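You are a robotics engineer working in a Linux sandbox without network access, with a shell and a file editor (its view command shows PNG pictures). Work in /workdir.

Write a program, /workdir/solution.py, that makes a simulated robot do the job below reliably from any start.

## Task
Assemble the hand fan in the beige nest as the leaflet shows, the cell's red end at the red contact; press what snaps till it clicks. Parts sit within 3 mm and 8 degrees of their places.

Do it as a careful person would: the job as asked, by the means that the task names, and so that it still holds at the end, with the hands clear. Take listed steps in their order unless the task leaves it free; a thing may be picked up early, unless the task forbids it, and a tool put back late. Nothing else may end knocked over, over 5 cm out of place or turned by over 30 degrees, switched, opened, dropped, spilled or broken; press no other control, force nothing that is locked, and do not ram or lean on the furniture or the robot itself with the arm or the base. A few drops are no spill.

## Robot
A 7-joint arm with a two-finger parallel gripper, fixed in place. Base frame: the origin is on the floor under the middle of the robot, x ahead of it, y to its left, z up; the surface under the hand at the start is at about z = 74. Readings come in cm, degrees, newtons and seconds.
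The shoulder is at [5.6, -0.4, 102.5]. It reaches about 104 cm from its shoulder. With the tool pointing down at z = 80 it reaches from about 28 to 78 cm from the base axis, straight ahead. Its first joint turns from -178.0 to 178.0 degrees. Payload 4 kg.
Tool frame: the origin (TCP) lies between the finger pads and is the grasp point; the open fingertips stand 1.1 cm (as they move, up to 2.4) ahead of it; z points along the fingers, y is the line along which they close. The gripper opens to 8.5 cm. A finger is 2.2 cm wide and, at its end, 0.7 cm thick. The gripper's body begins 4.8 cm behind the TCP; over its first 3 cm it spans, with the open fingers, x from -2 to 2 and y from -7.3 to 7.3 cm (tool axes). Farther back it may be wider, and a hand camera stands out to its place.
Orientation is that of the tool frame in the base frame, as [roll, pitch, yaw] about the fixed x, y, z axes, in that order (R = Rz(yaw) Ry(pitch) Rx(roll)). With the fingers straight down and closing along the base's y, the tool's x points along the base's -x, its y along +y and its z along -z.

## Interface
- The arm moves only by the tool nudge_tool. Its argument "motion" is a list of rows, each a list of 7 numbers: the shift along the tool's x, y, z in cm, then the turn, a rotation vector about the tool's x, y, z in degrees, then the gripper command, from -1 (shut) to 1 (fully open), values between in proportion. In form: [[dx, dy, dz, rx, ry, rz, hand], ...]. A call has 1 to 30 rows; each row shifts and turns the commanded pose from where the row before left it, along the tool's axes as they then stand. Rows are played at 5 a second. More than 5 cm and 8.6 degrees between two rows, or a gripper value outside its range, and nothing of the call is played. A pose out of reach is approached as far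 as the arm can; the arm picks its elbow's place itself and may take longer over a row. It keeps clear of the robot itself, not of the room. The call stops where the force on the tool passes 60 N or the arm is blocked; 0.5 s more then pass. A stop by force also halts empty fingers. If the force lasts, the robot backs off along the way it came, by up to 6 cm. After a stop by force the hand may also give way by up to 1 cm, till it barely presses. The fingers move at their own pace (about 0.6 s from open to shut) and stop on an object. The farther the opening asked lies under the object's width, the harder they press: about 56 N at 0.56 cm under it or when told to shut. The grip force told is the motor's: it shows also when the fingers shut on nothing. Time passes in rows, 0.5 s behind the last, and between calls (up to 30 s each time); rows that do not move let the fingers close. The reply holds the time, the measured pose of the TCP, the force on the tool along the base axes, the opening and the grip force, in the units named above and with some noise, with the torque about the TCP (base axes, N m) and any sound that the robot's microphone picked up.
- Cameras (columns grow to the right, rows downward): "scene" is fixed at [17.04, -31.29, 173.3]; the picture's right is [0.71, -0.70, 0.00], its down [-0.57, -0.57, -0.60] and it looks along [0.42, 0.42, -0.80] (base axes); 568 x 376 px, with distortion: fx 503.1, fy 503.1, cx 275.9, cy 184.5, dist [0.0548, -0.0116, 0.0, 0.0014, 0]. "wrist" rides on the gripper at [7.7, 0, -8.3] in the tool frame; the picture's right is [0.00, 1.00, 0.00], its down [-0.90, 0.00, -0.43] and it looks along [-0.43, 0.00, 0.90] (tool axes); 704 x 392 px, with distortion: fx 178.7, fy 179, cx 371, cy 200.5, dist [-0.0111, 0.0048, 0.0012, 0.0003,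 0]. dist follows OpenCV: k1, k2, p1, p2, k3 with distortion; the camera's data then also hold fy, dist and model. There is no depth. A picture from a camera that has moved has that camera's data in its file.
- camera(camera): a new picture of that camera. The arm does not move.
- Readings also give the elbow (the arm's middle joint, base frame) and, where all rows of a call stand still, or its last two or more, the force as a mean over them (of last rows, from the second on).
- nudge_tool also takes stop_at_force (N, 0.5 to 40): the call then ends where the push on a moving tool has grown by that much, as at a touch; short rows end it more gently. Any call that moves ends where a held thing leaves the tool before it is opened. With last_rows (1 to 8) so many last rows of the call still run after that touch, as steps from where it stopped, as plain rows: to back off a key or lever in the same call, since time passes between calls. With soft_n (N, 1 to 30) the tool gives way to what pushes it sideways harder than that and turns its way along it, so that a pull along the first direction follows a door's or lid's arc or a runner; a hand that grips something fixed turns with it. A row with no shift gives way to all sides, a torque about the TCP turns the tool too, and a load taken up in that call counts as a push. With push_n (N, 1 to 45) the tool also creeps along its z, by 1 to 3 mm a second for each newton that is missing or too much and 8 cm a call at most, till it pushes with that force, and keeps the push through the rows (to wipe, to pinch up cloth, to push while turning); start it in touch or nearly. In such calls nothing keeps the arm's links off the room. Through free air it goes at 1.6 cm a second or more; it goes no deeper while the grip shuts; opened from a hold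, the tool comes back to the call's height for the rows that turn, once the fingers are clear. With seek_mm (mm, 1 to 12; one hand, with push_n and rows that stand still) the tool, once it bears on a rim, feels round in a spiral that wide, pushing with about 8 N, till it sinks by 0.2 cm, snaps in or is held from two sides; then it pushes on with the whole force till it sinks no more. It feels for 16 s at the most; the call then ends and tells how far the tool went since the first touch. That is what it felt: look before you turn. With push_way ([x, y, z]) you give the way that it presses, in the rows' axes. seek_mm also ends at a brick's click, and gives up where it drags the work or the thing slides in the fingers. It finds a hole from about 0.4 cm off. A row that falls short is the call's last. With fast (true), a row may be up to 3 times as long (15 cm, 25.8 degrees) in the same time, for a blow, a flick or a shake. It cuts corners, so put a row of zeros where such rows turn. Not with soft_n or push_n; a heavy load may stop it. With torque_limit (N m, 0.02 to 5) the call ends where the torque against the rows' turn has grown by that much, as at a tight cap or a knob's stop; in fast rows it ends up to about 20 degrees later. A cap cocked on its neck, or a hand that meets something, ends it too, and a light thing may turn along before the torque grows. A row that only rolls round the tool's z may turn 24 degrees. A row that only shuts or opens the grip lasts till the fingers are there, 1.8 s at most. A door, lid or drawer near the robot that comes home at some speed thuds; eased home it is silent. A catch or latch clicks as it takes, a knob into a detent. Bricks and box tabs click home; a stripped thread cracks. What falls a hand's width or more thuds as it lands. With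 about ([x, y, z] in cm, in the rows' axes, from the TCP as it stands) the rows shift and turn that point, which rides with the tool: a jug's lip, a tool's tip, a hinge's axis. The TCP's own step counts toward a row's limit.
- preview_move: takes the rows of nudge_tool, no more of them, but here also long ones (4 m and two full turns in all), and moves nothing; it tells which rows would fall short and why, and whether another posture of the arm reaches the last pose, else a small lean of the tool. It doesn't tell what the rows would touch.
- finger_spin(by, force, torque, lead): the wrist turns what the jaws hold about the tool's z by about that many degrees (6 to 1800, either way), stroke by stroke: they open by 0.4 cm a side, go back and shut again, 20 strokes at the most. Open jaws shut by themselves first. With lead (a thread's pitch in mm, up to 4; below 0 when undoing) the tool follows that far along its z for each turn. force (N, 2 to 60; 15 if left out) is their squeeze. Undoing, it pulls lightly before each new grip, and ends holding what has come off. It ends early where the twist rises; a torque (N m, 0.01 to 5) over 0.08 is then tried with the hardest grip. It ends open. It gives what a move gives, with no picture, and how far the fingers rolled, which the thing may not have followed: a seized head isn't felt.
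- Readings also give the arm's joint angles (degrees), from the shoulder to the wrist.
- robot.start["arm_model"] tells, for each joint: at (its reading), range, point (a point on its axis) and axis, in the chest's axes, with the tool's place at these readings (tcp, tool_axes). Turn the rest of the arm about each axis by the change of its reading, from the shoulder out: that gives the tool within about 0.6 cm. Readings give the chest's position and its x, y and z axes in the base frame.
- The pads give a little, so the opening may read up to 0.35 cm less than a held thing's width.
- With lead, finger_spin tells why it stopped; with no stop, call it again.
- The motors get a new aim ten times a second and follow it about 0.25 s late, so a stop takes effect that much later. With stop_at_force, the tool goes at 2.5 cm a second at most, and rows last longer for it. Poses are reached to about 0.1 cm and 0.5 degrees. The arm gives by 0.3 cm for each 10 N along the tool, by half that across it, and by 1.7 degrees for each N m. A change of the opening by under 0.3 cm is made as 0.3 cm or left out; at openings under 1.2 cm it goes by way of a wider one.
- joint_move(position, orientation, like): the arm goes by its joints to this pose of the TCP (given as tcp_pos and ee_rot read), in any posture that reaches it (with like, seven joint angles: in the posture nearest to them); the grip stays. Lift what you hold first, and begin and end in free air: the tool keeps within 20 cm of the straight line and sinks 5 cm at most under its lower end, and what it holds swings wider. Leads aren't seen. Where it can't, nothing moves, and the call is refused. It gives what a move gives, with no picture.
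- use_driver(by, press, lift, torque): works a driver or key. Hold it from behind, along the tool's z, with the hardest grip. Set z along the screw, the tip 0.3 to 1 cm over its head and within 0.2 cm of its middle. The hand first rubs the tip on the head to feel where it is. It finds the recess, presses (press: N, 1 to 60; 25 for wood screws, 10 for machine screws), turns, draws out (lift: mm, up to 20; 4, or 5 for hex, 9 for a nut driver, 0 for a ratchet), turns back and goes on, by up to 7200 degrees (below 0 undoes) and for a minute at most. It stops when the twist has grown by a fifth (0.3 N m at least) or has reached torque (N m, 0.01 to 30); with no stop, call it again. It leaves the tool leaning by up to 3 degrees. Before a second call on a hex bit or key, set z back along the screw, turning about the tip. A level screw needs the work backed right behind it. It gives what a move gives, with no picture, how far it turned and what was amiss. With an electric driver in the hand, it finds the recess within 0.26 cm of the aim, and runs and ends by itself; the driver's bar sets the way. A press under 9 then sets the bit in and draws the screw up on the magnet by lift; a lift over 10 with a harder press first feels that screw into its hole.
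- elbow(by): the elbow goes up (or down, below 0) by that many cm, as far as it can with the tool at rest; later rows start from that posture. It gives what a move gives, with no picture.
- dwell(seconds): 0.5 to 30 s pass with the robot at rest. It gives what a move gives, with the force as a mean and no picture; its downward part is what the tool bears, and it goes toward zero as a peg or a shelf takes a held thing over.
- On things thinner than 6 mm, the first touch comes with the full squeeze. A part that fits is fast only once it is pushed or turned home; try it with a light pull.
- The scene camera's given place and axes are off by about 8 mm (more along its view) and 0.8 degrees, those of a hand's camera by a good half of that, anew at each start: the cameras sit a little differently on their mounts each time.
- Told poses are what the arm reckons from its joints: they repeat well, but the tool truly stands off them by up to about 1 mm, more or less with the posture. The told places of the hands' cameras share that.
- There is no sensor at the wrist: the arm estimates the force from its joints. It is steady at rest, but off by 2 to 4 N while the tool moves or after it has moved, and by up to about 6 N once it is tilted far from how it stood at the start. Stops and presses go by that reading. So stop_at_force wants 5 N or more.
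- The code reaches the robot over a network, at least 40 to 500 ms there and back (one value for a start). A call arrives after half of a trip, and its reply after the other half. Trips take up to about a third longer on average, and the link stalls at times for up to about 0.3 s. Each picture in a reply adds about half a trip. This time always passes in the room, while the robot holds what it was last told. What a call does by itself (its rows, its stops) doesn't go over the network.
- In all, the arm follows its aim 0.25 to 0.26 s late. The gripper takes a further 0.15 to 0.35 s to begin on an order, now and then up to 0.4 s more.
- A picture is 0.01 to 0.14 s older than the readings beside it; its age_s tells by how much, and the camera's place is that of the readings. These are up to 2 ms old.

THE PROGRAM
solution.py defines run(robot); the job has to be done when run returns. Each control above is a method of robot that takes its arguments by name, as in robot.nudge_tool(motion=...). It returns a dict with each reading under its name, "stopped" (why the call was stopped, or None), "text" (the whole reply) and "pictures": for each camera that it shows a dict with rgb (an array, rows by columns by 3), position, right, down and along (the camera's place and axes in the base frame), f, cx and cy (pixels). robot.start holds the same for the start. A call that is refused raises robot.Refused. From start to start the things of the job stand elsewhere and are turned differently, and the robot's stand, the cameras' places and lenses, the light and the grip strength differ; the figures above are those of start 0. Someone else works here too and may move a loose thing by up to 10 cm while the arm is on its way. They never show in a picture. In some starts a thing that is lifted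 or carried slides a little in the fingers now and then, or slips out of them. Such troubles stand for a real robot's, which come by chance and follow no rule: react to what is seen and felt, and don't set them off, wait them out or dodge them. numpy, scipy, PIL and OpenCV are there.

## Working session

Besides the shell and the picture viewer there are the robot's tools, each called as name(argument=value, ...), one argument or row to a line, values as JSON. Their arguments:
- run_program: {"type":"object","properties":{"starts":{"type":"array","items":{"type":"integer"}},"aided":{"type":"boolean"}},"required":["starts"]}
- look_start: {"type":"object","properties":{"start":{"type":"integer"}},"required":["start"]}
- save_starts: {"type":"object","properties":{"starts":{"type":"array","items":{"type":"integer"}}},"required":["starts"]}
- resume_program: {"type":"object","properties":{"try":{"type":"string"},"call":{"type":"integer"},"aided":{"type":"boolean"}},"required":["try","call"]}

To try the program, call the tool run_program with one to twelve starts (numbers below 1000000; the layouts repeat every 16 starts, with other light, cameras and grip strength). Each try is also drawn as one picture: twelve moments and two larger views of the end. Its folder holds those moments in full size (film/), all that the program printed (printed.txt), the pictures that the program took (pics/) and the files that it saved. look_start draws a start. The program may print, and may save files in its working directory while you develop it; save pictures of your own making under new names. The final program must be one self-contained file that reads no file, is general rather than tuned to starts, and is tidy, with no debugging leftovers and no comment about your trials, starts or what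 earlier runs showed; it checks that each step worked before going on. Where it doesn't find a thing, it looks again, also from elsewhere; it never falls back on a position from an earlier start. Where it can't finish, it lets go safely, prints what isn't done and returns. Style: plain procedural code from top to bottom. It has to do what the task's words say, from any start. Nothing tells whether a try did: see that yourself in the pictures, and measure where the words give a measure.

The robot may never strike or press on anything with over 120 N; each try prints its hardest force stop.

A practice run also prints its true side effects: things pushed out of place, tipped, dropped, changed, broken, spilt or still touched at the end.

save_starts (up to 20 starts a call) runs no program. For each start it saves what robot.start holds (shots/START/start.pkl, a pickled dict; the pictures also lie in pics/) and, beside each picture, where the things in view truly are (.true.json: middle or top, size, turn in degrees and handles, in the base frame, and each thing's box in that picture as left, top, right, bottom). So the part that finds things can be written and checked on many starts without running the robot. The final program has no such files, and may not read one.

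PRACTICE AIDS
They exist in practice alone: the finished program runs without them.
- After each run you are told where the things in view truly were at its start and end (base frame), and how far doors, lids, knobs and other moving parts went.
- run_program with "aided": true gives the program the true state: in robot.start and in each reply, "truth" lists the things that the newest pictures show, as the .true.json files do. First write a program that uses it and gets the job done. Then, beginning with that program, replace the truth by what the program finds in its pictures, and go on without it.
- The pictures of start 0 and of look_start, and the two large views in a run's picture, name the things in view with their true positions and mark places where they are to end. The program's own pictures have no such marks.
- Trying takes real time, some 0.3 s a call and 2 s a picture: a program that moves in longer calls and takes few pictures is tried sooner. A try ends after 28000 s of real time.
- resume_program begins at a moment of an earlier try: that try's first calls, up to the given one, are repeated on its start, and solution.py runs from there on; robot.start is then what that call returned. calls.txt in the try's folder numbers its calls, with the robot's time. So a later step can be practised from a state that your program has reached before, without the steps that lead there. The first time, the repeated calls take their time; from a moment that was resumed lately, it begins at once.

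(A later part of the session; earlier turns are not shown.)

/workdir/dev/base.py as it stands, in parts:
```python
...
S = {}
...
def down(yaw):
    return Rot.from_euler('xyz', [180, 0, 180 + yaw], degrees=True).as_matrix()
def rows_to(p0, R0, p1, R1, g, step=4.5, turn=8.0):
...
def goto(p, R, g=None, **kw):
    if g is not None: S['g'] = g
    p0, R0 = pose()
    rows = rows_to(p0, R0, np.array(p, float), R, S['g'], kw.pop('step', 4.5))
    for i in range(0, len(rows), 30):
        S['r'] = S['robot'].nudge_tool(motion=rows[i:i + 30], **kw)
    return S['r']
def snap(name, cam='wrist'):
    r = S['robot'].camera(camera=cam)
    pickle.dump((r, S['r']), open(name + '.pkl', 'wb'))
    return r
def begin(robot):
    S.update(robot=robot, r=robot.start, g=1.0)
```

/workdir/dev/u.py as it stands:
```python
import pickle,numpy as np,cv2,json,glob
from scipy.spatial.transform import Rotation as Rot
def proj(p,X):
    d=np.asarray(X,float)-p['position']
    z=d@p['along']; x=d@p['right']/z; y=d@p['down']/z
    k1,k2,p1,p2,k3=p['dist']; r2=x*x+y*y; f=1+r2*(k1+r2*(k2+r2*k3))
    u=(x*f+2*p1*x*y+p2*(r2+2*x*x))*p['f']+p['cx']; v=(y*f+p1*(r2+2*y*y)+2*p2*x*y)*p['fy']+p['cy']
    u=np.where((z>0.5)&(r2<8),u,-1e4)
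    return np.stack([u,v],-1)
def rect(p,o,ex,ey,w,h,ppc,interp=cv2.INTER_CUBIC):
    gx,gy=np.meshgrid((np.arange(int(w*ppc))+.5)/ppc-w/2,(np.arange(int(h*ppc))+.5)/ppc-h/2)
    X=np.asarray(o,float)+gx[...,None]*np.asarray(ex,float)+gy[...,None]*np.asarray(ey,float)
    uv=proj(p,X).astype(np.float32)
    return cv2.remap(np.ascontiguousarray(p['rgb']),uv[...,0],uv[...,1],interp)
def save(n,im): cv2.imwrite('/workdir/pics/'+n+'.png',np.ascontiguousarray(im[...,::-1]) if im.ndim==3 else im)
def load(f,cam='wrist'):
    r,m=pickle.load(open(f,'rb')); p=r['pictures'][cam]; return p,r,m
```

View /workdir/pics/t.png

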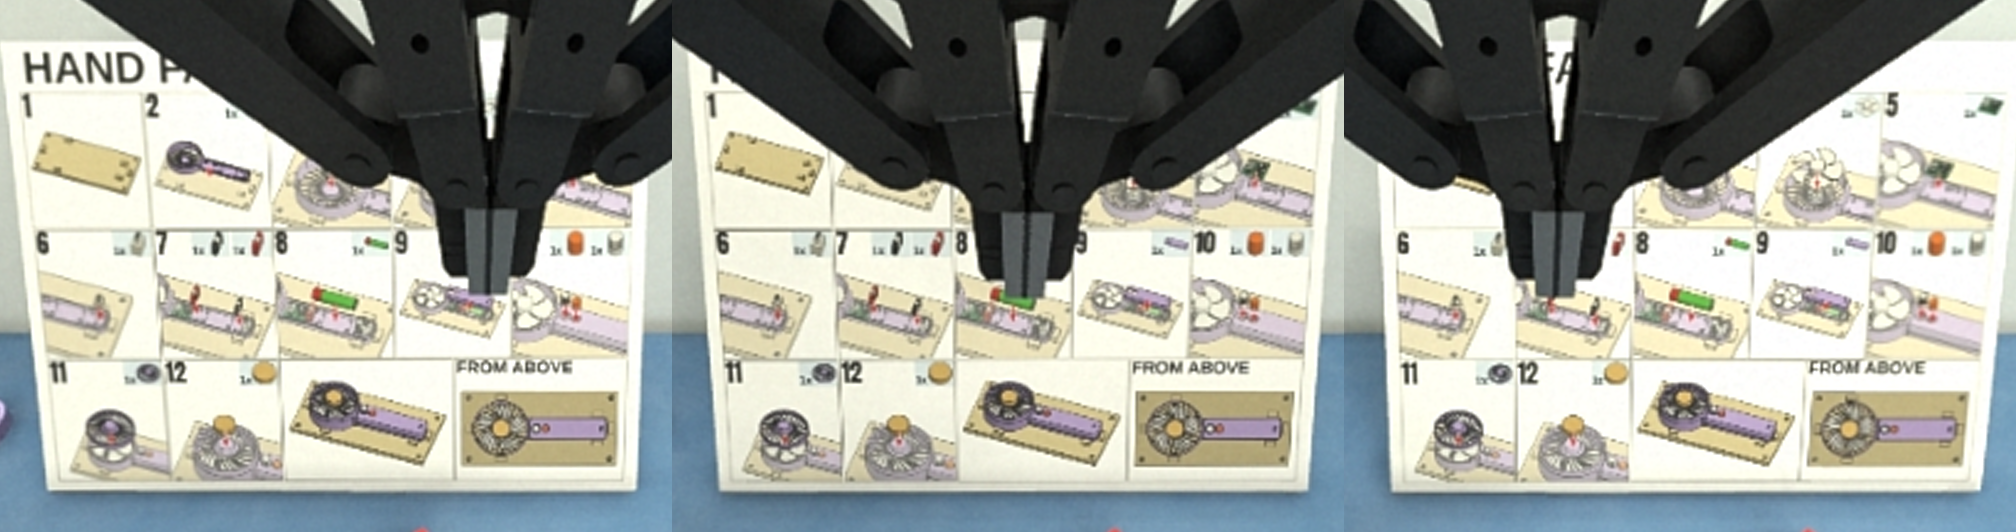

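```bash
cd /workdir && cat > dev/e1.py <<'E'
def run(robot):
    begin(robot)
    a=np.radians(60)
    up=np.array([np.cos(a),0,np.sin(a)]); n=np.array([-np.sin(a),0,np.cos(a)]); o=np.array([76.9,-2.7,74.0])
    R=Rot.from_euler('y',-72,degrees=True).as_matrix()@down(0)
    goto([60,-3,100],R,1)
    for j,s in enumerate([23.5,14.5,5.5]):
        for i in (range(5) if j%2==0 else range(4,-1,-1)):
            c=o+up*s+np.array([0,16.4-8.2*i,0])+n*10.3
            r=goto(c-R@np.array([7.7,0,-8.3]),R); print(r['tcp_pos'],r['contact_force'],r['stopped'])
            snap(f'l{j}{i}')
E
cat dev/base.py dev/e1.py > solution.py
```

```text
(no output)
```

run_program(
  starts=[1],
)

```text
start 1: the program ran to its end; ended at 39 s after 31 calls; force stops 0; side effects: none; picture: runs/004_start1/film.png
truly, at the start (base frame, cm): fan housing middle [39.1, 23.3, 75.5], turned 139.0 degrees; circuit board middle [74.0, -29.1, 74.9], turned 167.0 degrees; red contact middle [72.0, -8.4, 74.9], turned 37.0 degrees; black contact middle [68.5, -22.5, 74.9], turned 112.0 degrees; battery cell middle [69.7, -37.1, 74.9], turned 90.0 degrees; charging port middle [58.6, -40.0, 75.0], turned 50.0 degrees; fan motor middle [69.6, 24.7, 75.2], turned 29.0 degrees; small rotor middle [64.9, 13.2, 74.8], turned 162.0 degrees; front grille middle [81.4, 31.6, 75.0], turned -56.0 degrees; centre cap middle [64.0, -28.8, 74.6], turned -139.0 degrees; long cover middle [43.3, -30.9, 74.8], turned 114.0 degrees; speed knob middle [49.6, -48.4, 74.7], turned 92.0 degrees; power key middle [55.2, -22.6, 74.6], turned -118.0 degrees; leaflet middle [86.5, -2.7, 87.3], turned -90.0 degrees
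truly, at the end (base frame, cm): fan housing middle [39.1, 23.3, 75.5], turned 139.0 degrees; circuit board middle [74.0, -29.1, 74.9], turned 167.0 degrees; red contact middle [72.0, -8.4, 74.9], turned 37.0 degrees; black contact middle [68.5, -22.5, 74.9], turned 112.0 degrees; battery cell middle [69.7, -37.1, 74.9], turned 90.0 degrees; charging port middle [58.6, -40.0, 75.0], turned 50.0 degrees; small rotor middle [64.9, 13.2, 74.8], turned 162.0 degrees; front grille middle [81.4, 31.6, 75.0], turned -56.0 degrees; centre cap middle [64.0, -28.8, 74.6], turned -139.0 degrees; long cover middle [43.3, -30.9, 74.8], turned 114.0 degrees; speed knob middle [49.6, -48.4, 74.7], turned 92.0 degrees; power key middle [55.2, -22.6, 74.6], turned -118.0 degrees; leaflet middle [86.5, -2.7, 87.3], turned -90.0 degrees
[89.81, 13.82, 104.53] [-0.3, -2.2, 1.8] None
[90.15, 5.58, 104.25] [-0.5, 0.6, 3.0] None
[90.04, -2.72, 104.24] [0.5, 0.5, 2.3] None
[89.99, -10.88, 104.25] [-1.5, -0.2, 3.3] None
[89.87, -19.06, 104.25] [0.6, -0.4, 3.5] None
[85.44, -19.15, 96.52] [0.0, -0.5, 2.4] None
[85.52, -11.0, 96.45] [-0.3, 0.9, 2.4] None
[85.55, -2.75, 96.47] [1.4, 0.0, 0.0] None
[85.49, 5.56, 96.41] [0.2, 0.2, 1.3] None
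[85.54, 13.72, 96.54] [-1.5, -1.3, 2.0] None
[81.05, 13.8, 88.66] [1.6, -0.8, 1.6] None
[80.96, 5.63, 88.8] [-0.6, -2.4, 2.4] None
[80.96, -2.82, 88.63] [-0.1, -0.1, 2.3] None
[81.07, -10.96, 88.63] [0.3, 0.1, 2.1] None
[80.99, -19.0, 88.72] [-0.5, 0.1, 2.8] None
```

```bash
cd /workdir && python3 - <<'E'
import sys; sys.path.insert(0,'/workdir/dev')
from u import *
a=np.radians(60)
up=np.array([np.cos(a),0,np.sin(a)]); o=np.array([76.9,-2.7,74.0])
rows=[]
for j,s in enumerate([23.,14.,5.]):
    ims=[]
    for i in range(5):
        p,r,m=load(f'/workdir/runs/004_start1/l{j}{i}.pkl')
        ims.append(rect(p,o+up*s+np.array([0,16.4-8.2*i,0]),[0,-1,0],-up,10,10.5,60))
    rows+=ims
save('t',np.vstack([np.hstack(rows[1:4]),np.hstack(rows[4:7])]))
save('t2',np.vstack([np.hstack(rows[7:10]),np.hstack(rows[10:12]+rows[14:15])]))
E
```

```text
(no output)
```

View /workdir/pics/t.png

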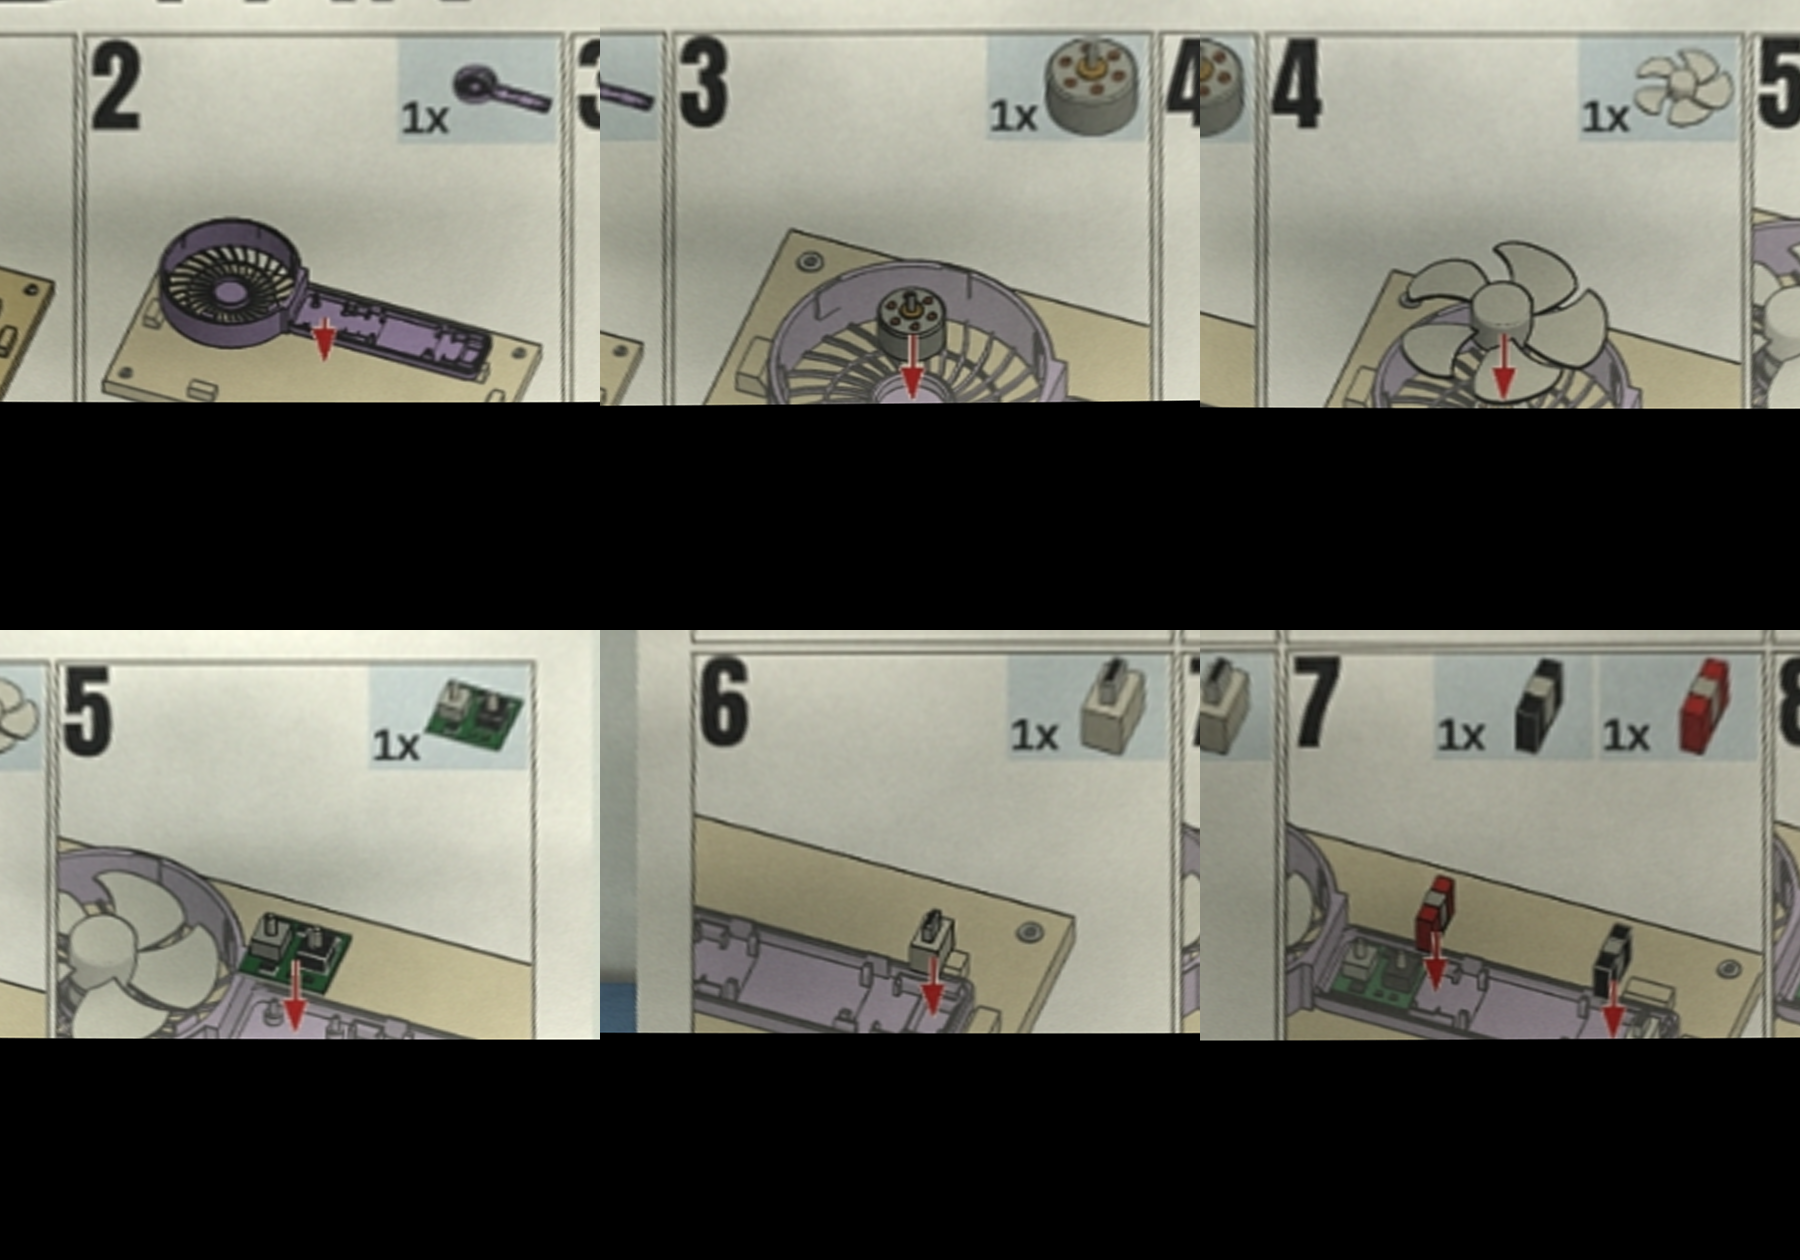

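View /workdir/pics/t2.png

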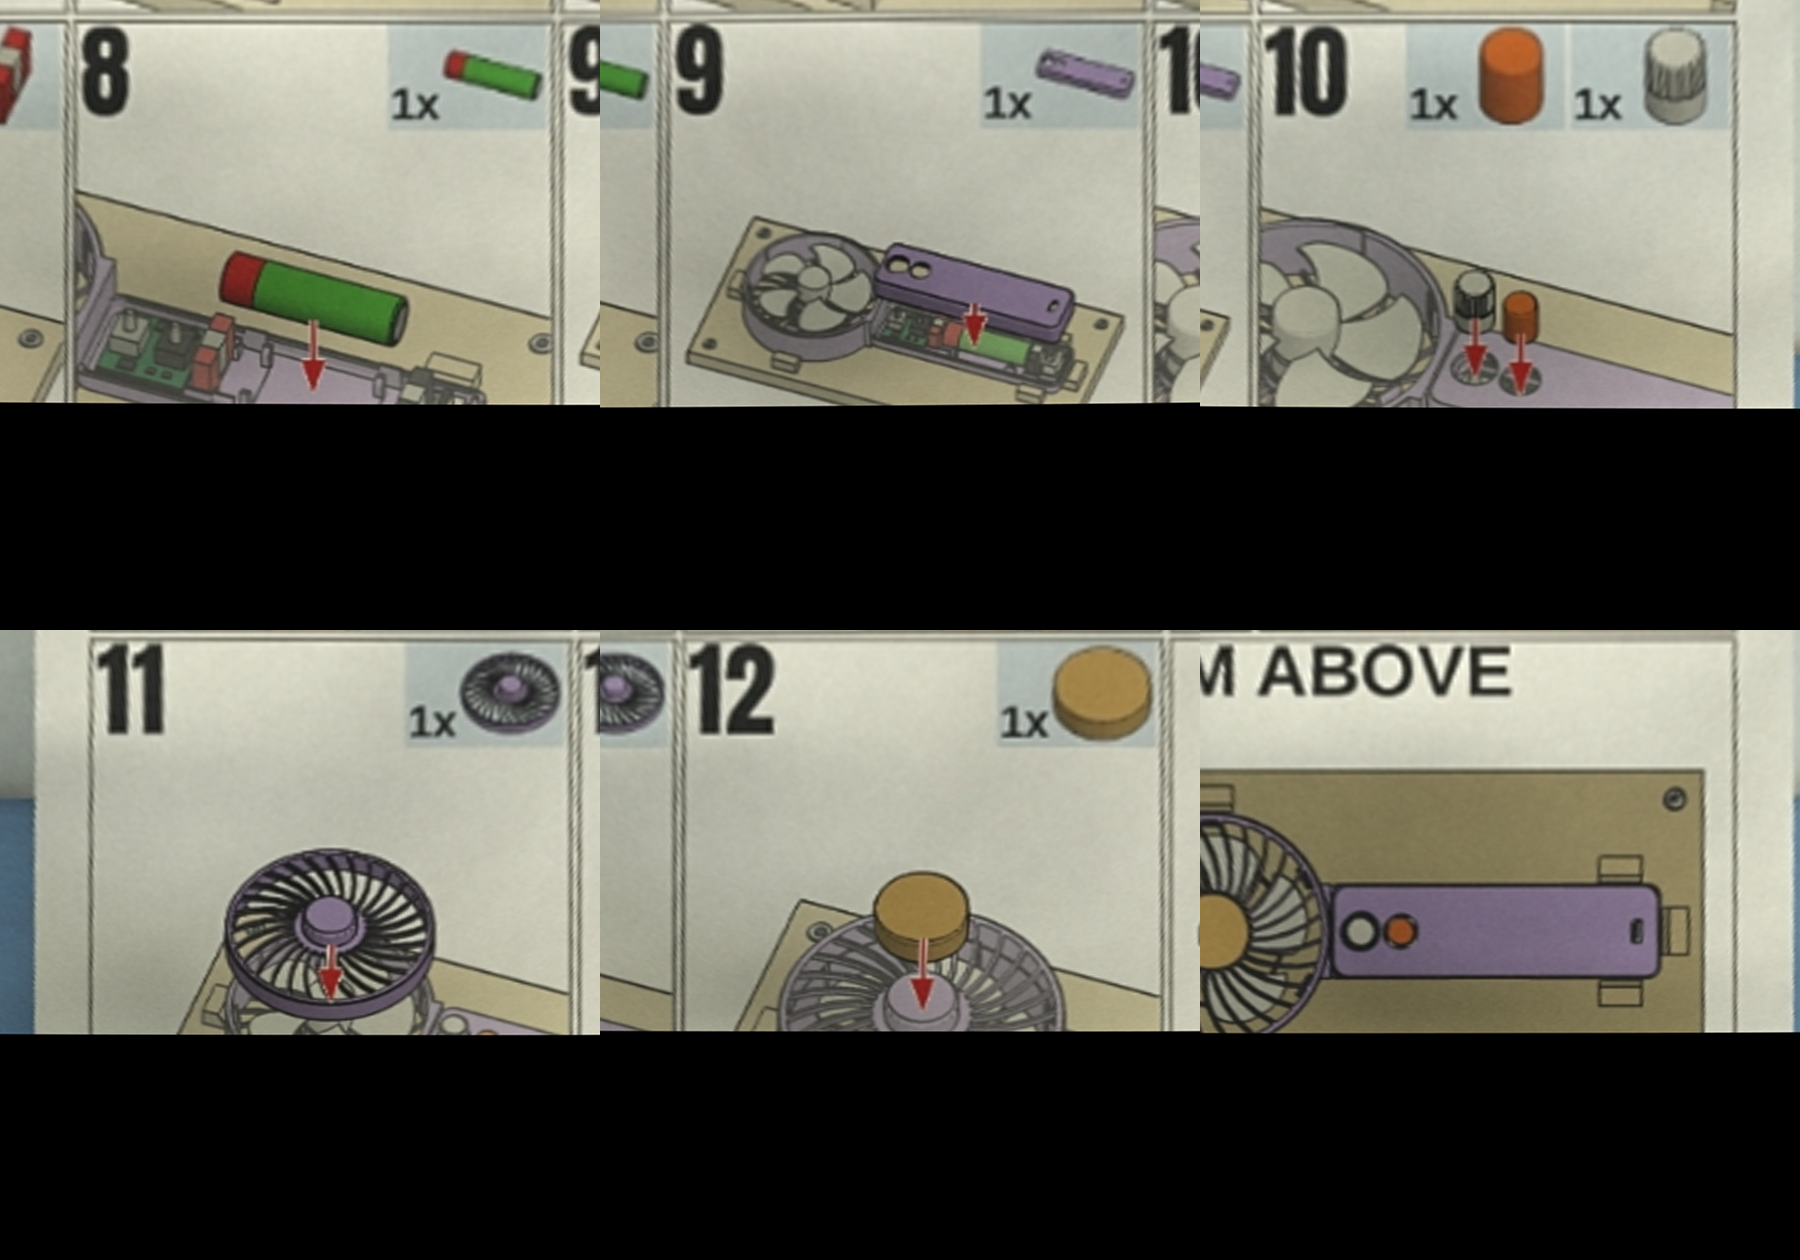

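```bash
cd /workdir
cat > dev/e1.py <<'E'
def run(robot):
    begin(robot)
    goto([55,-10,90],down(-90),1)
    for k in range(3):
        r=robot.nudge_tool(motion=[[0,0,0,0,0,0,1]]); S['r']=r; print('zero',r['tcp_pos'],r['ee_rot'],r['time_s'])
    r=robot.dwell(seconds=1); S['r']=r; print('dwell',r['tcp_pos'],r['ee_rot'],r['time_s'])
    for tgt in ([55,-10,90],[55,0,85],[50,0,80]):
      for k in range(5):
        r=goto(tgt,down(-90)); print(tgt,r['tcp_pos'],r['ee_rot'],r['time_s'],r['contact_force'])
    for k in range(8):
        r=robot.nudge_tool(motion=[[0.02,0,0,0,0,0,1]]); S['r']=r; print('x+.02',r['tcp_pos'],r['ee_rot'],r['time_s'])
    for k in range(8):
        r=robot.nudge_tool(motion=[[-0.02,0,0,0,0,0,1]]); S['r']=r; print('x-.02',r['tcp_pos'],r['ee_rot'],r['time_s'])
    goto([50,0,90],down(-90))
    for g in (0.5,0,-0.3,-0.5,-0.7,-0.8,-0.9,-1,1):
        r=robot.nudge_tool(motion=[[0,0,0,0,0,0,g]]); print(g,r['gripper_width'],r['grip_force'],r['time_s'])
    for yaw in (-130,-170,-210,-250,-290,-330,-360,-390):
        r=goto([55,0,90],down(yaw)); print(yaw,r['ee_rot'],r['joint angles'],r['elbow'],r["joints allow a turn about the tool's z of"],r['stopped'])
    print(r['text'])
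    r=robot.joint_move(position=[55,0,90],orientation=[180,0,90],like=[0,30,0,90,0,60,-90]); print(r['text'])
    print(robot.preview_move(motion=[[0,60,0,0,0,0,1],[0,20,0,0,0,0,1]]))
    print([a for a in dir(robot)])
E
cat dev/base.py dev/e1.py > solution.py
```

```text
(no output)
```

run_program(
  starts=[1],
)

```text
start 1: the program ran to its end; ended at 86 s after 56 calls; force stops 0; side effects: none; picture: runs/005_start1/film.png
truly, at the start (base frame, cm): fan housing middle [39.1, 23.3, 75.5], turned 139.0 degrees; circuit board middle [74.0, -29.1, 74.9], turned 167.0 degrees; red contact middle [72.0, -8.4, 74.9], turned 37.0 degrees; black contact middle [68.5, -22.5, 74.9], turned 112.0 degrees; battery cell middle [69.7, -37.1, 74.9], turned 90.0 degrees; charging port middle [58.6, -40.0, 75.0], turned 50.0 degrees; fan motor middle [69.6, 24.7, 75.2], turned 29.0 degrees; small rotor middle [64.9, 13.2, 74.8], turned 162.0 degrees; front grille middle [81.4, 31.6, 75.0], turned -56.0 degrees; centre cap middle [64.0, -28.8, 74.6], turned -139.0 degrees; long cover middle [43.3, -30.9, 74.8], turned 114.0 degrees; speed knob middle [49.6, -48.4, 74.7], turned 92.0 degrees; power key middle [55.2, -22.6, 74.6], turned -118.0 degrees; leaflet middle [86.5, -2.7, 87.3], turned -90.0 degrees
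truly, at the end (base frame, cm): fan housing middle [39.1, 23.3, 75.5], turned 139.0 degrees; circuit board middle [74.0, -29.1, 74.9], turned 167.0 degrees; red contact middle [72.0, -8.4, 74.9], turned 37.0 degrees; black contact middle [68.5, -22.5, 74.9], turned 112.0 degrees; battery cell middle [69.7, -37.1, 74.9], turned 90.0 degrees; charging port middle [58.6, -40.0, 75.0], turned 50.0 degrees; fan motor middle [69.6, 24.7, 75.2], turned 29.0 degrees; small rotor middle [64.9, 13.2, 74.8], turned 162.0 degrees; front grille middle [81.4, 31.6, 75.0], turned -56.0 degrees; centre cap middle [64.0, -28.8, 74.6], turned -139.0 degrees; long cover middle [43.3, -30.9, 74.8], turned 114.0 degrees; speed knob middle [49.6, -48.4, 74.7], turned 92.0 degrees; power key middle [55.2, -22.6, 74.6], turned -118.0 degrees; leaflet middle [86.5, -2.7, 87.3], turned -90.0 degrees
 82.4, 118.7, 97.7, -79.3, 116.8, -175.6] [44.08, 17.3, 107.51] [0.0, -360.0] None
-170 [178.4, 0.3, 108.9] [26.4, 82.9, 119.2, 98.0, -79.5, 117.4, -175.4] [44.1, 17.22, 107.09] [0.0, -360.0] None
-210 [177.9, 0.6, 108.4] [26.6, 82.9, 119.4, 98.8, -79.6, 117.1, -175.5] [44.1, 17.41, 107.11] [0.0, -360.0] None
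-250 [178.0, 0.6, 108.4] [26.6, 82.9, 119.4, 99.0, -79.5, 117.1, -175.2] [44.1, 17.41, 107.11] [0.0, -360.0] None
-290 [179.9, 0.3, -110.1] [41.3, 59.4, 87.3, 91.9, -59.7, 87.0, -61.2] [34.21, 23.29, 123.4] [120.0, -340.0] None
-330 [180.0, 0.0, -150.2] [41.7, 64.1, 93.5, 92.1, -64.0, 92.2, -98.4] [35.29, 24.38, 120.31] [80.0, -360.0] None
-360 [-179.8, 0.0, 179.8] [41.7, 67.2, 97.6, 92.1, -66.7, 96.0, -127.0] [35.99, 25.0, 118.19] [50.0, -360.0] None
-390 [180.0, 0.2, 150.3] [41.3, 69.5, 100.6, 92.2, -68.9, 98.9, -155.2] [36.58, 25.2, 116.61] [20.0, -360.0] None
time_s: 72.3
tcp_pos: [54.98, -0.05, 90.06]
ee_rot: [180.0, 0.2, 150.3]
contact_force: [-0.1, 0.1, 1.8]
ft_torque: [-0.11, 0.01, -0.02]
gripper_width: 8.53
grip_force: 0.1
joint angles: [41.3, 69.5, 100.6, 92.2, -68.9, 98.9, -155.2]
elbow: [36.58, 25.2, 116.61]
joints allow a turn about the tool's z of: [20.0, -360.0]
chest position: [-0.01, 0.02, 102.48]
chest axes: [[1.0, 0.0, 0.0], [0.0, 1.0, 0.0], [0.0, 0.0, 1.0]]
time_s: 84.9
tcp_pos: [54.97, 0.01, 90.01]
ee_rot: [-179.9, 0.1, 89.9]
contact_force: [-0.1, 0.1, -0.1]
ft_torque: [-0.13, -0.02, -0.08]
gripper_width: 8.47
grip_force: 0.0
joint angles: [-35.0, 80.1, -108.8, 88.7, 79.9, 108.9, 32.9]
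elbow: [39.11, -24.79, 110.3]
chest position: [-0.01, 0.02, 102.48]
chest axes: [[1.0, 0.0, 0.0], [0.0, 1.0, 0.0], [0.0, 0.0, 1.0]]
{'stopped': None, 'text': 'would fall short: row 1, 2 (row 1: joint 4 at its end (1 is at the shoulder); short by 37.7 cm and 0.0 degrees; no clear posture reaches the last pose from here)', 'would fall short': 'row 1, 2 (row 1: joint 4 at its end (1 is at the shoulder); short by 37.7 cm and 0.0 degrees; no clear posture reaches the last pose from here)', 'pictures': {}}
['Refused', '__class__', '__delattr__', '__dict__', '__dir__', '__doc__', '__eq__', '__firstlineno__', '__format__', '__ge__', '__getattr__', '__getattribute__', '__getstate__', '__gt__', '__hash__', '__init__', '__init_subclass__', '__le__', '__lt__', '__module__', '__ne__', '__new__', '__reduce__', '__reduce_ex__', '__repr__', '__setattr__', '__sizeof__', '__static_attributes__', '__str__', '__subclasshook__', '__weakref__', '_answer', '_n', 'start']
```

```bash
cd /workdir && head -48 runs/005_start1/printed.txt
```

```text
zero [53.89, -12.35, 92.82] [179.8, 0.0, 112.7] 4.2
zero [53.89, -12.35, 92.81] [179.8, 0.0, 112.7] 5.3
zero [53.89, -12.35, 92.81] [179.8, 0.0, 112.7] 6.3
dwell [53.89, -12.35, 92.81] [179.8, 0.0, 112.7] 8.2
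[55, -10, 90] [53.79, -12.32, 92.71] [179.8, 0.0, 112.7] 9.4 [1.4, -2.2, 1.6]
[55, -10, 90] [53.67, -12.31, 92.69] [179.8, 0.0, 112.2] 10.6 [1.3, -2.0, 1.7]
[55, -10, 90] [53.57, -12.35, 92.62] [179.4, 0.3, 112.2] 11.8 [0.9, -1.2, 2.7]
[55, -10, 90] [53.45, -12.3, 92.47] [179.4, 0.3, 111.7] 13.0 [2.0, -1.9, 2.3]
[55, -10, 90] [53.45, -12.3, 92.47] [179.4, 0.3, 111.7] 14.1 [2.1, -1.9, 2.3]
[55, 0, 85] [53.3, -12.13, 92.28] [179.4, 0.3, 111.2] 15.1 [1.0, -1.7, 1.6]
[55, 0, 85] [53.26, -11.95, 92.09] [179.0, 0.5, 111.2] 16.2 [-1.0, -1.5, 0.8]
[55, 0, 85] [53.07, -11.72, 91.91] [178.9, 0.6, 110.8] 17.3 [-1.0, -2.3, 1.3]
[55, 0, 85] [53.02, -11.54, 91.74] [178.9, 0.6, 110.8] 18.4 [-0.6, -2.3, 2.2]
[55, 0, 85] [52.97, -11.42, 91.73] [178.7, 0.2, 110.8] 19.5 [-0.8, -1.9, -0.5]
[50, 0, 80] [52.75, -11.08, 91.3] [178.7, 0.2, 110.3] 20.6 [0.4, 0.4, 2.7]
[50, 0, 80] [52.54, -10.67, 91.03] [178.6, 0.2, 110.3] 21.7 [-0.1, -1.3, 1.1]
[50, 0, 80] [52.31, -10.48, 90.7] [178.7, 0.2, 109.8] 22.8 [-0.1, 0.1, 0.4]
[50, 0, 80] [52.18, -10.32, 90.47] [178.7, 0.2, 109.8] 23.9 [-1.7, 0.0, 0.3]
[50, 0, 80] [52.03, -10.18, 90.24] [178.4, 0.4, 109.4] 24.9 [-0.8, -0.5, 0.1]
x+.02 [52.05, -10.09, 90.24] [178.4, 0.3, 109.4] 26.0
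x+.02 [52.05, -10.1, 90.24] [178.4, 0.3, 109.4] 27.1
x+.02 [52.05, -10.1, 90.24] [178.4, 0.3, 109.4] 28.2
x+.02 [52.05, -10.1, 90.24] [178.4, 0.3, 109.4] 29.3
x+.02 [51.94, -10.06, 90.25] [178.4, 0.3, 109.4] 30.5
x+.02 [51.94, -10.07, 90.25] [178.4, 0.3, 109.4] 31.6
x+.02 [51.97, -9.97, 90.22] [178.4, 0.3, 109.4] 32.8
x+.02 [51.96, -9.98, 90.22] [178.4, 0.3, 109.4] 33.9
x-.02 [51.96, -9.98, 90.22] [178.4, 0.3, 109.4] 34.9
x-.02 [51.96, -9.98, 90.22] [178.4, 0.3, 109.4] 36.0
x-.02 [51.96, -10.08, 90.22] [178.4, 0.3, 109.4] 37.1
x-.02 [52.05, -10.1, 90.22] [178.4, 0.3, 109.4] 38.2
x-.02 [52.05, -10.1, 90.23] [178.4, 0.3, 109.4] 39.3
x-.02 [52.05, -10.1, 90.23] [178.4, 0.3, 109.4] 40.4
x-.02 [52.05, -10.1, 90.23] [178.4, 0.3, 109.4] 41.5
x-.02 [52.05, -10.1, 90.23] [178.4, 0.3, 109.4] 42.6
0.5 6.39 0.1 45.1
0 4.22 0.0 46.6
-0.3 2.99 0.1 48.1
-0.5 2.11 0.0 49.6
-0.7 1.33 0.1 51.1
-0.8 0.85 0.1 52.4
-0.9 0.51 0.0 54.4
-1 0.0 39.2 55.9
1 8.47 0.0 58.0
-130 [178.4, 0.3, 108.9] [26.4, 82.4, 118.7, 97.7, -79.3, 116.8, -175.6] [44.08, 17.3, 107.51] [0.0, -360.0] None
-170 [178.4, 0.3, 108.9] [26.4, 82.9, 119.2, 98.0, -79.5, 117.4, -175.4] [44.1, 17.22, 107.09] [0.0, -360.0] None
-210 [177.9, 0.6, 108.4] [26.6, 82.9, 119.4, 98.8, -79.6, 117.1, -175.5] [44.1, 17.41, 107.11] [0.0, -360.0] None
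-250 [178.0, 0.6, 108.4] [26.6, 82.9, 119.4, 99.0, -79.5, 117.1, -175.2] [44.1, 17.41, 107.11] [0.0, -360.0] None
```

```bash
cd /workdir && sed -i 's/\[180, 0, 180 + yaw\]/[180, 0, yaw]/' dev/base.py && cat > dev/e1.py <<'E'
def show(tag,r):
    S['r']=r; print(tag,r['tcp_pos'],r['ee_rot'],r['time_s'],r['contact_force'],r['joint angles'])
def run(robot):
    begin(robot)
    show('jm',robot.joint_move(position=[55,0,100],orientation=[180,0,-90],like=[0,30,0,90,0,60,-90]))
    show('el',robot.elbow(by=20))
    show('g',goto([55,-10,90],down(-90),1))
    for k in range(2):
        show('zero',robot.nudge_tool(motion=[[0,0,0,0,0,0,1]]))
    for tgt in ([55,-10,90],[55,0,85],[50,0,80]):
      for k in range(5):
        show(tgt,goto(tgt,down(-90)))
    for ax in (0,1,2):
      for sg in (1,-1):
        for k in range(8):
          row=[0,0,0,0,0,0,1]; row[ax]=0.03*sg
          show(f'{ax} {sg}',robot.nudge_tool(motion=[row]))
    goto([50,0,90],down(-90))
    for yaw in (-45,0,60,120,160,60,-90):
        show(yaw,goto([55,0,90],down(yaw)))
    for p in ([70,-40,85],[40,-40,85],[40,40,85],[76,50,85],[55,0,85]):
        show(p,goto(p,down(-90)))
    show('el',robot.elbow(by=20))
E
cat dev/base.py dev/e1.py > solution.py
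```

```text
(no output)
```

run_program(
  starts=[1],
)

```text
start 1: the program ran to its end; ended at 122 s after 82 calls; force stops 0; side effects: none; picture: runs/006_start1/film.png
truly, at the start (base frame, cm): fan housing middle [39.1, 23.3, 75.5], turned 139.0 degrees; circuit board middle [74.0, -29.1, 74.9], turned 167.0 degrees; red contact middle [72.0, -8.4, 74.9], turned 37.0 degrees; black contact middle [68.5, -22.5, 74.9], turned 112.0 degrees; battery cell middle [69.7, -37.1, 74.9], turned 90.0 degrees; charging port middle [58.6, -40.0, 75.0], turned 50.0 degrees; fan motor middle [69.6, 24.7, 75.2], turned 29.0 degrees; small rotor middle [64.9, 13.2, 74.8], turned 162.0 degrees; front grille middle [81.4, 31.6, 75.0], turned -56.0 degrees; centre cap middle [64.0, -28.8, 74.6], turned -139.0 degrees; long cover middle [43.3, -30.9, 74.8], turned 114.0 degrees; speed knob middle [49.6, -48.4, 74.7], turned 92.0 degrees; power key middle [55.2, -22.6, 74.6], turned -118.0 degrees; leaflet middle [86.5, -2.7, 87.3], turned -90.0 degrees
truly, at the end (base frame, cm): fan housing middle [39.1, 23.3, 75.5], turned 139.0 degrees; circuit board middle [74.0, -29.1, 74.9], turned 167.0 degrees; red contact middle [72.0, -8.4, 74.9], turned 37.0 degrees; black contact middle [68.5, -22.5, 74.9], turned 112.0 degrees; battery cell middle [69.7, -37.1, 74.9], turned 90.0 degrees; charging port middle [58.6, -40.0, 75.0], turned 50.0 degrees; fan motor middle [69.6, 24.7, 75.2], turned 29.0 degrees; small rotor middle [64.9, 13.2, 74.8], turned 162.0 degrees; front grille middle [81.4, 31.6, 75.0], turned -56.0 degrees; centre cap middle [64.0, -28.8, 74.6], turned -139.0 degrees; long cover middle [43.3, -30.9, 74.8], turned 114.0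 degrees; speed knob middle [49.6, -48.4, 74.7], turned 92.0 degrees; power key middle [55.2, -22.6, 74.6], turned -118.0 degrees; leaflet middle [86.5, -2.7, 87.3], turned -90.0 degrees
9.8, -0.3, -90.4] 70.6 [-0.9, 0.0, 1.6] [2.0, 36.9, 2.8, 106.8, -2.4, 36.1, -88.1]
2 -1 [50.01, -0.01, 79.83] [-179.8, -0.3, -90.4] 71.8 [-0.9, 0.0, 1.6] [2.0, 36.9, 2.8, 106.8, -2.4, 36.1, -88.1]
2 -1 [50.01, -0.01, 79.83] [-179.8, -0.3, -90.4] 72.8 [-0.9, 0.0, 1.5] [2.0, 36.9, 2.8, 106.8, -2.4, 36.1, -88.1]
2 -1 [50.01, -0.01, 79.83] [-179.8, -0.3, -90.4] 73.9 [-0.9, -0.1, 1.6] [2.0, 36.9, 2.8, 106.8, -2.4, 36.1, -88.1]
2 -1 [50.0, 0.01, 79.93] [-179.8, -0.3, -90.4] 75.0 [-1.5, 0.1, 0.9] [2.0, 36.8, 2.9, 106.8, -2.4, 36.3, -88.1]
2 -1 [50.0, 0.01, 79.92] [-179.8, -0.3, -90.4] 76.1 [-1.7, 0.0, 0.8] [2.0, 36.8, 2.9, 106.8, -2.4, 36.3, -88.1]
2 -1 [50.0, 0.01, 79.92] [-179.8, -0.3, -90.4] 77.2 [-1.6, 0.1, 0.8] [2.0, 36.8, 2.9, 106.8, -2.4, 36.3, -88.1]
2 -1 [50.0, 0.01, 79.92] [-179.8, -0.3, -90.4] 78.3 [-1.6, 0.1, 0.9] [2.0, 36.8, 2.9, 106.8, -2.4, 36.3, -88.1]
2 -1 [50.02, 0.01, 80.04] [-179.8, -0.3, -90.4] 79.4 [-1.3, 0.2, 0.1] [2.0, 36.6, 2.9, 106.8, -2.4, 36.4, -88.1]
-45 [55.04, -0.01, 89.98] [179.8, 0.1, -44.6] 83.2 [-3.4, -1.0, -1.3] [-5.7, 33.1, -8.8, 89.8, 5.7, 57.7, -49.4]
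0 [54.92, 0.02, 90.0] [-180.0, -0.1, -0.3] 85.3 [-2.3, -0.7, 0.9] [-12.5, 34.1, -19.7, 90.1, 12.8, 57.9, -11.1]
60 [55.06, 0.03, 89.94] [179.7, -0.1, 60.1] 87.8 [0.2, -1.8, 0.8] [-22.0, 37.6, -36.0, 89.7, 24.4, 60.4, 39.7]
120 [54.93, 0.03, 90.07] [-179.9, -0.2, 120.0] 90.4 [0.4, -0.2, 0.5] [-29.8, 43.1, -51.7, 88.9, 35.8, 65.9, 90.5]
160 [55.06, -0.02, 90.0] [179.9, -0.1, 160.2] 92.4 [-0.5, -0.9, 1.3] [-33.3, 47.3, -60.6, 88.8, 42.9, 69.7, 125.4]
60 [55.03, 0.03, 90.04] [179.9, -0.1, 59.7] 95.9 [-2.3, -0.5, 0.2] [-22.5, 37.9, -36.9, 89.4, 24.9, 61.0, 38.9]
-90 [55.04, -0.03, 89.96] [180.0, 0.0, -90.2] 100.6 [-0.5, -0.7, 1.2] [1.7, 32.5, 2.9, 90.4, -1.8, 57.1, -88.5]
[70, -40, 85] [68.64, -36.1, 85.46] [-179.9, -0.2, -90.0] 105.2 [-1.2, 1.5, 1.4] [-30.0, 78.5, 4.5, 1.1, -4.4, 100.2, -59.9]
[40, -40, 85] [40.0, -40.07, 85.05] [-179.7, -0.1, -90.0] 108.3 [1.2, 0.3, -1.7] [-47.9, 40.1, 3.3, 86.3, -2.9, 53.4, -37.8]
[40, 40, 85] [39.64, 40.0, 85.03] [179.6, 0.0, -89.6] 113.1 [-0.9, -2.1, 1.9] [50.0, 40.1, 0.6, 86.4, -0.9, 53.7, -138.6]
[76, 50, 85] [61.93, 45.92, 85.07] [-179.9, 0.2, -89.8] 116.5 [-1.1, -1.7, 1.6] [39.3, 78.9, 3.5, 1.1, -3.6, 99.8, -129.1]
[55, 0, 85] [54.81, 0.04, 84.93] [-179.9, 0.2, -90.3] 120.3 [-0.2, 1.8, 0.0] [1.0, 36.3, 1.9, 94.4, -1.7, 49.3, -88.7]
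el [54.84, 0.11, 84.92] [180.0, 0.0, -90.3] 121.5 [-0.5, 1.7, -0.5] [1.3, 36.4, 2.1, 94.2, -1.5, 49.4, -88.9]
```

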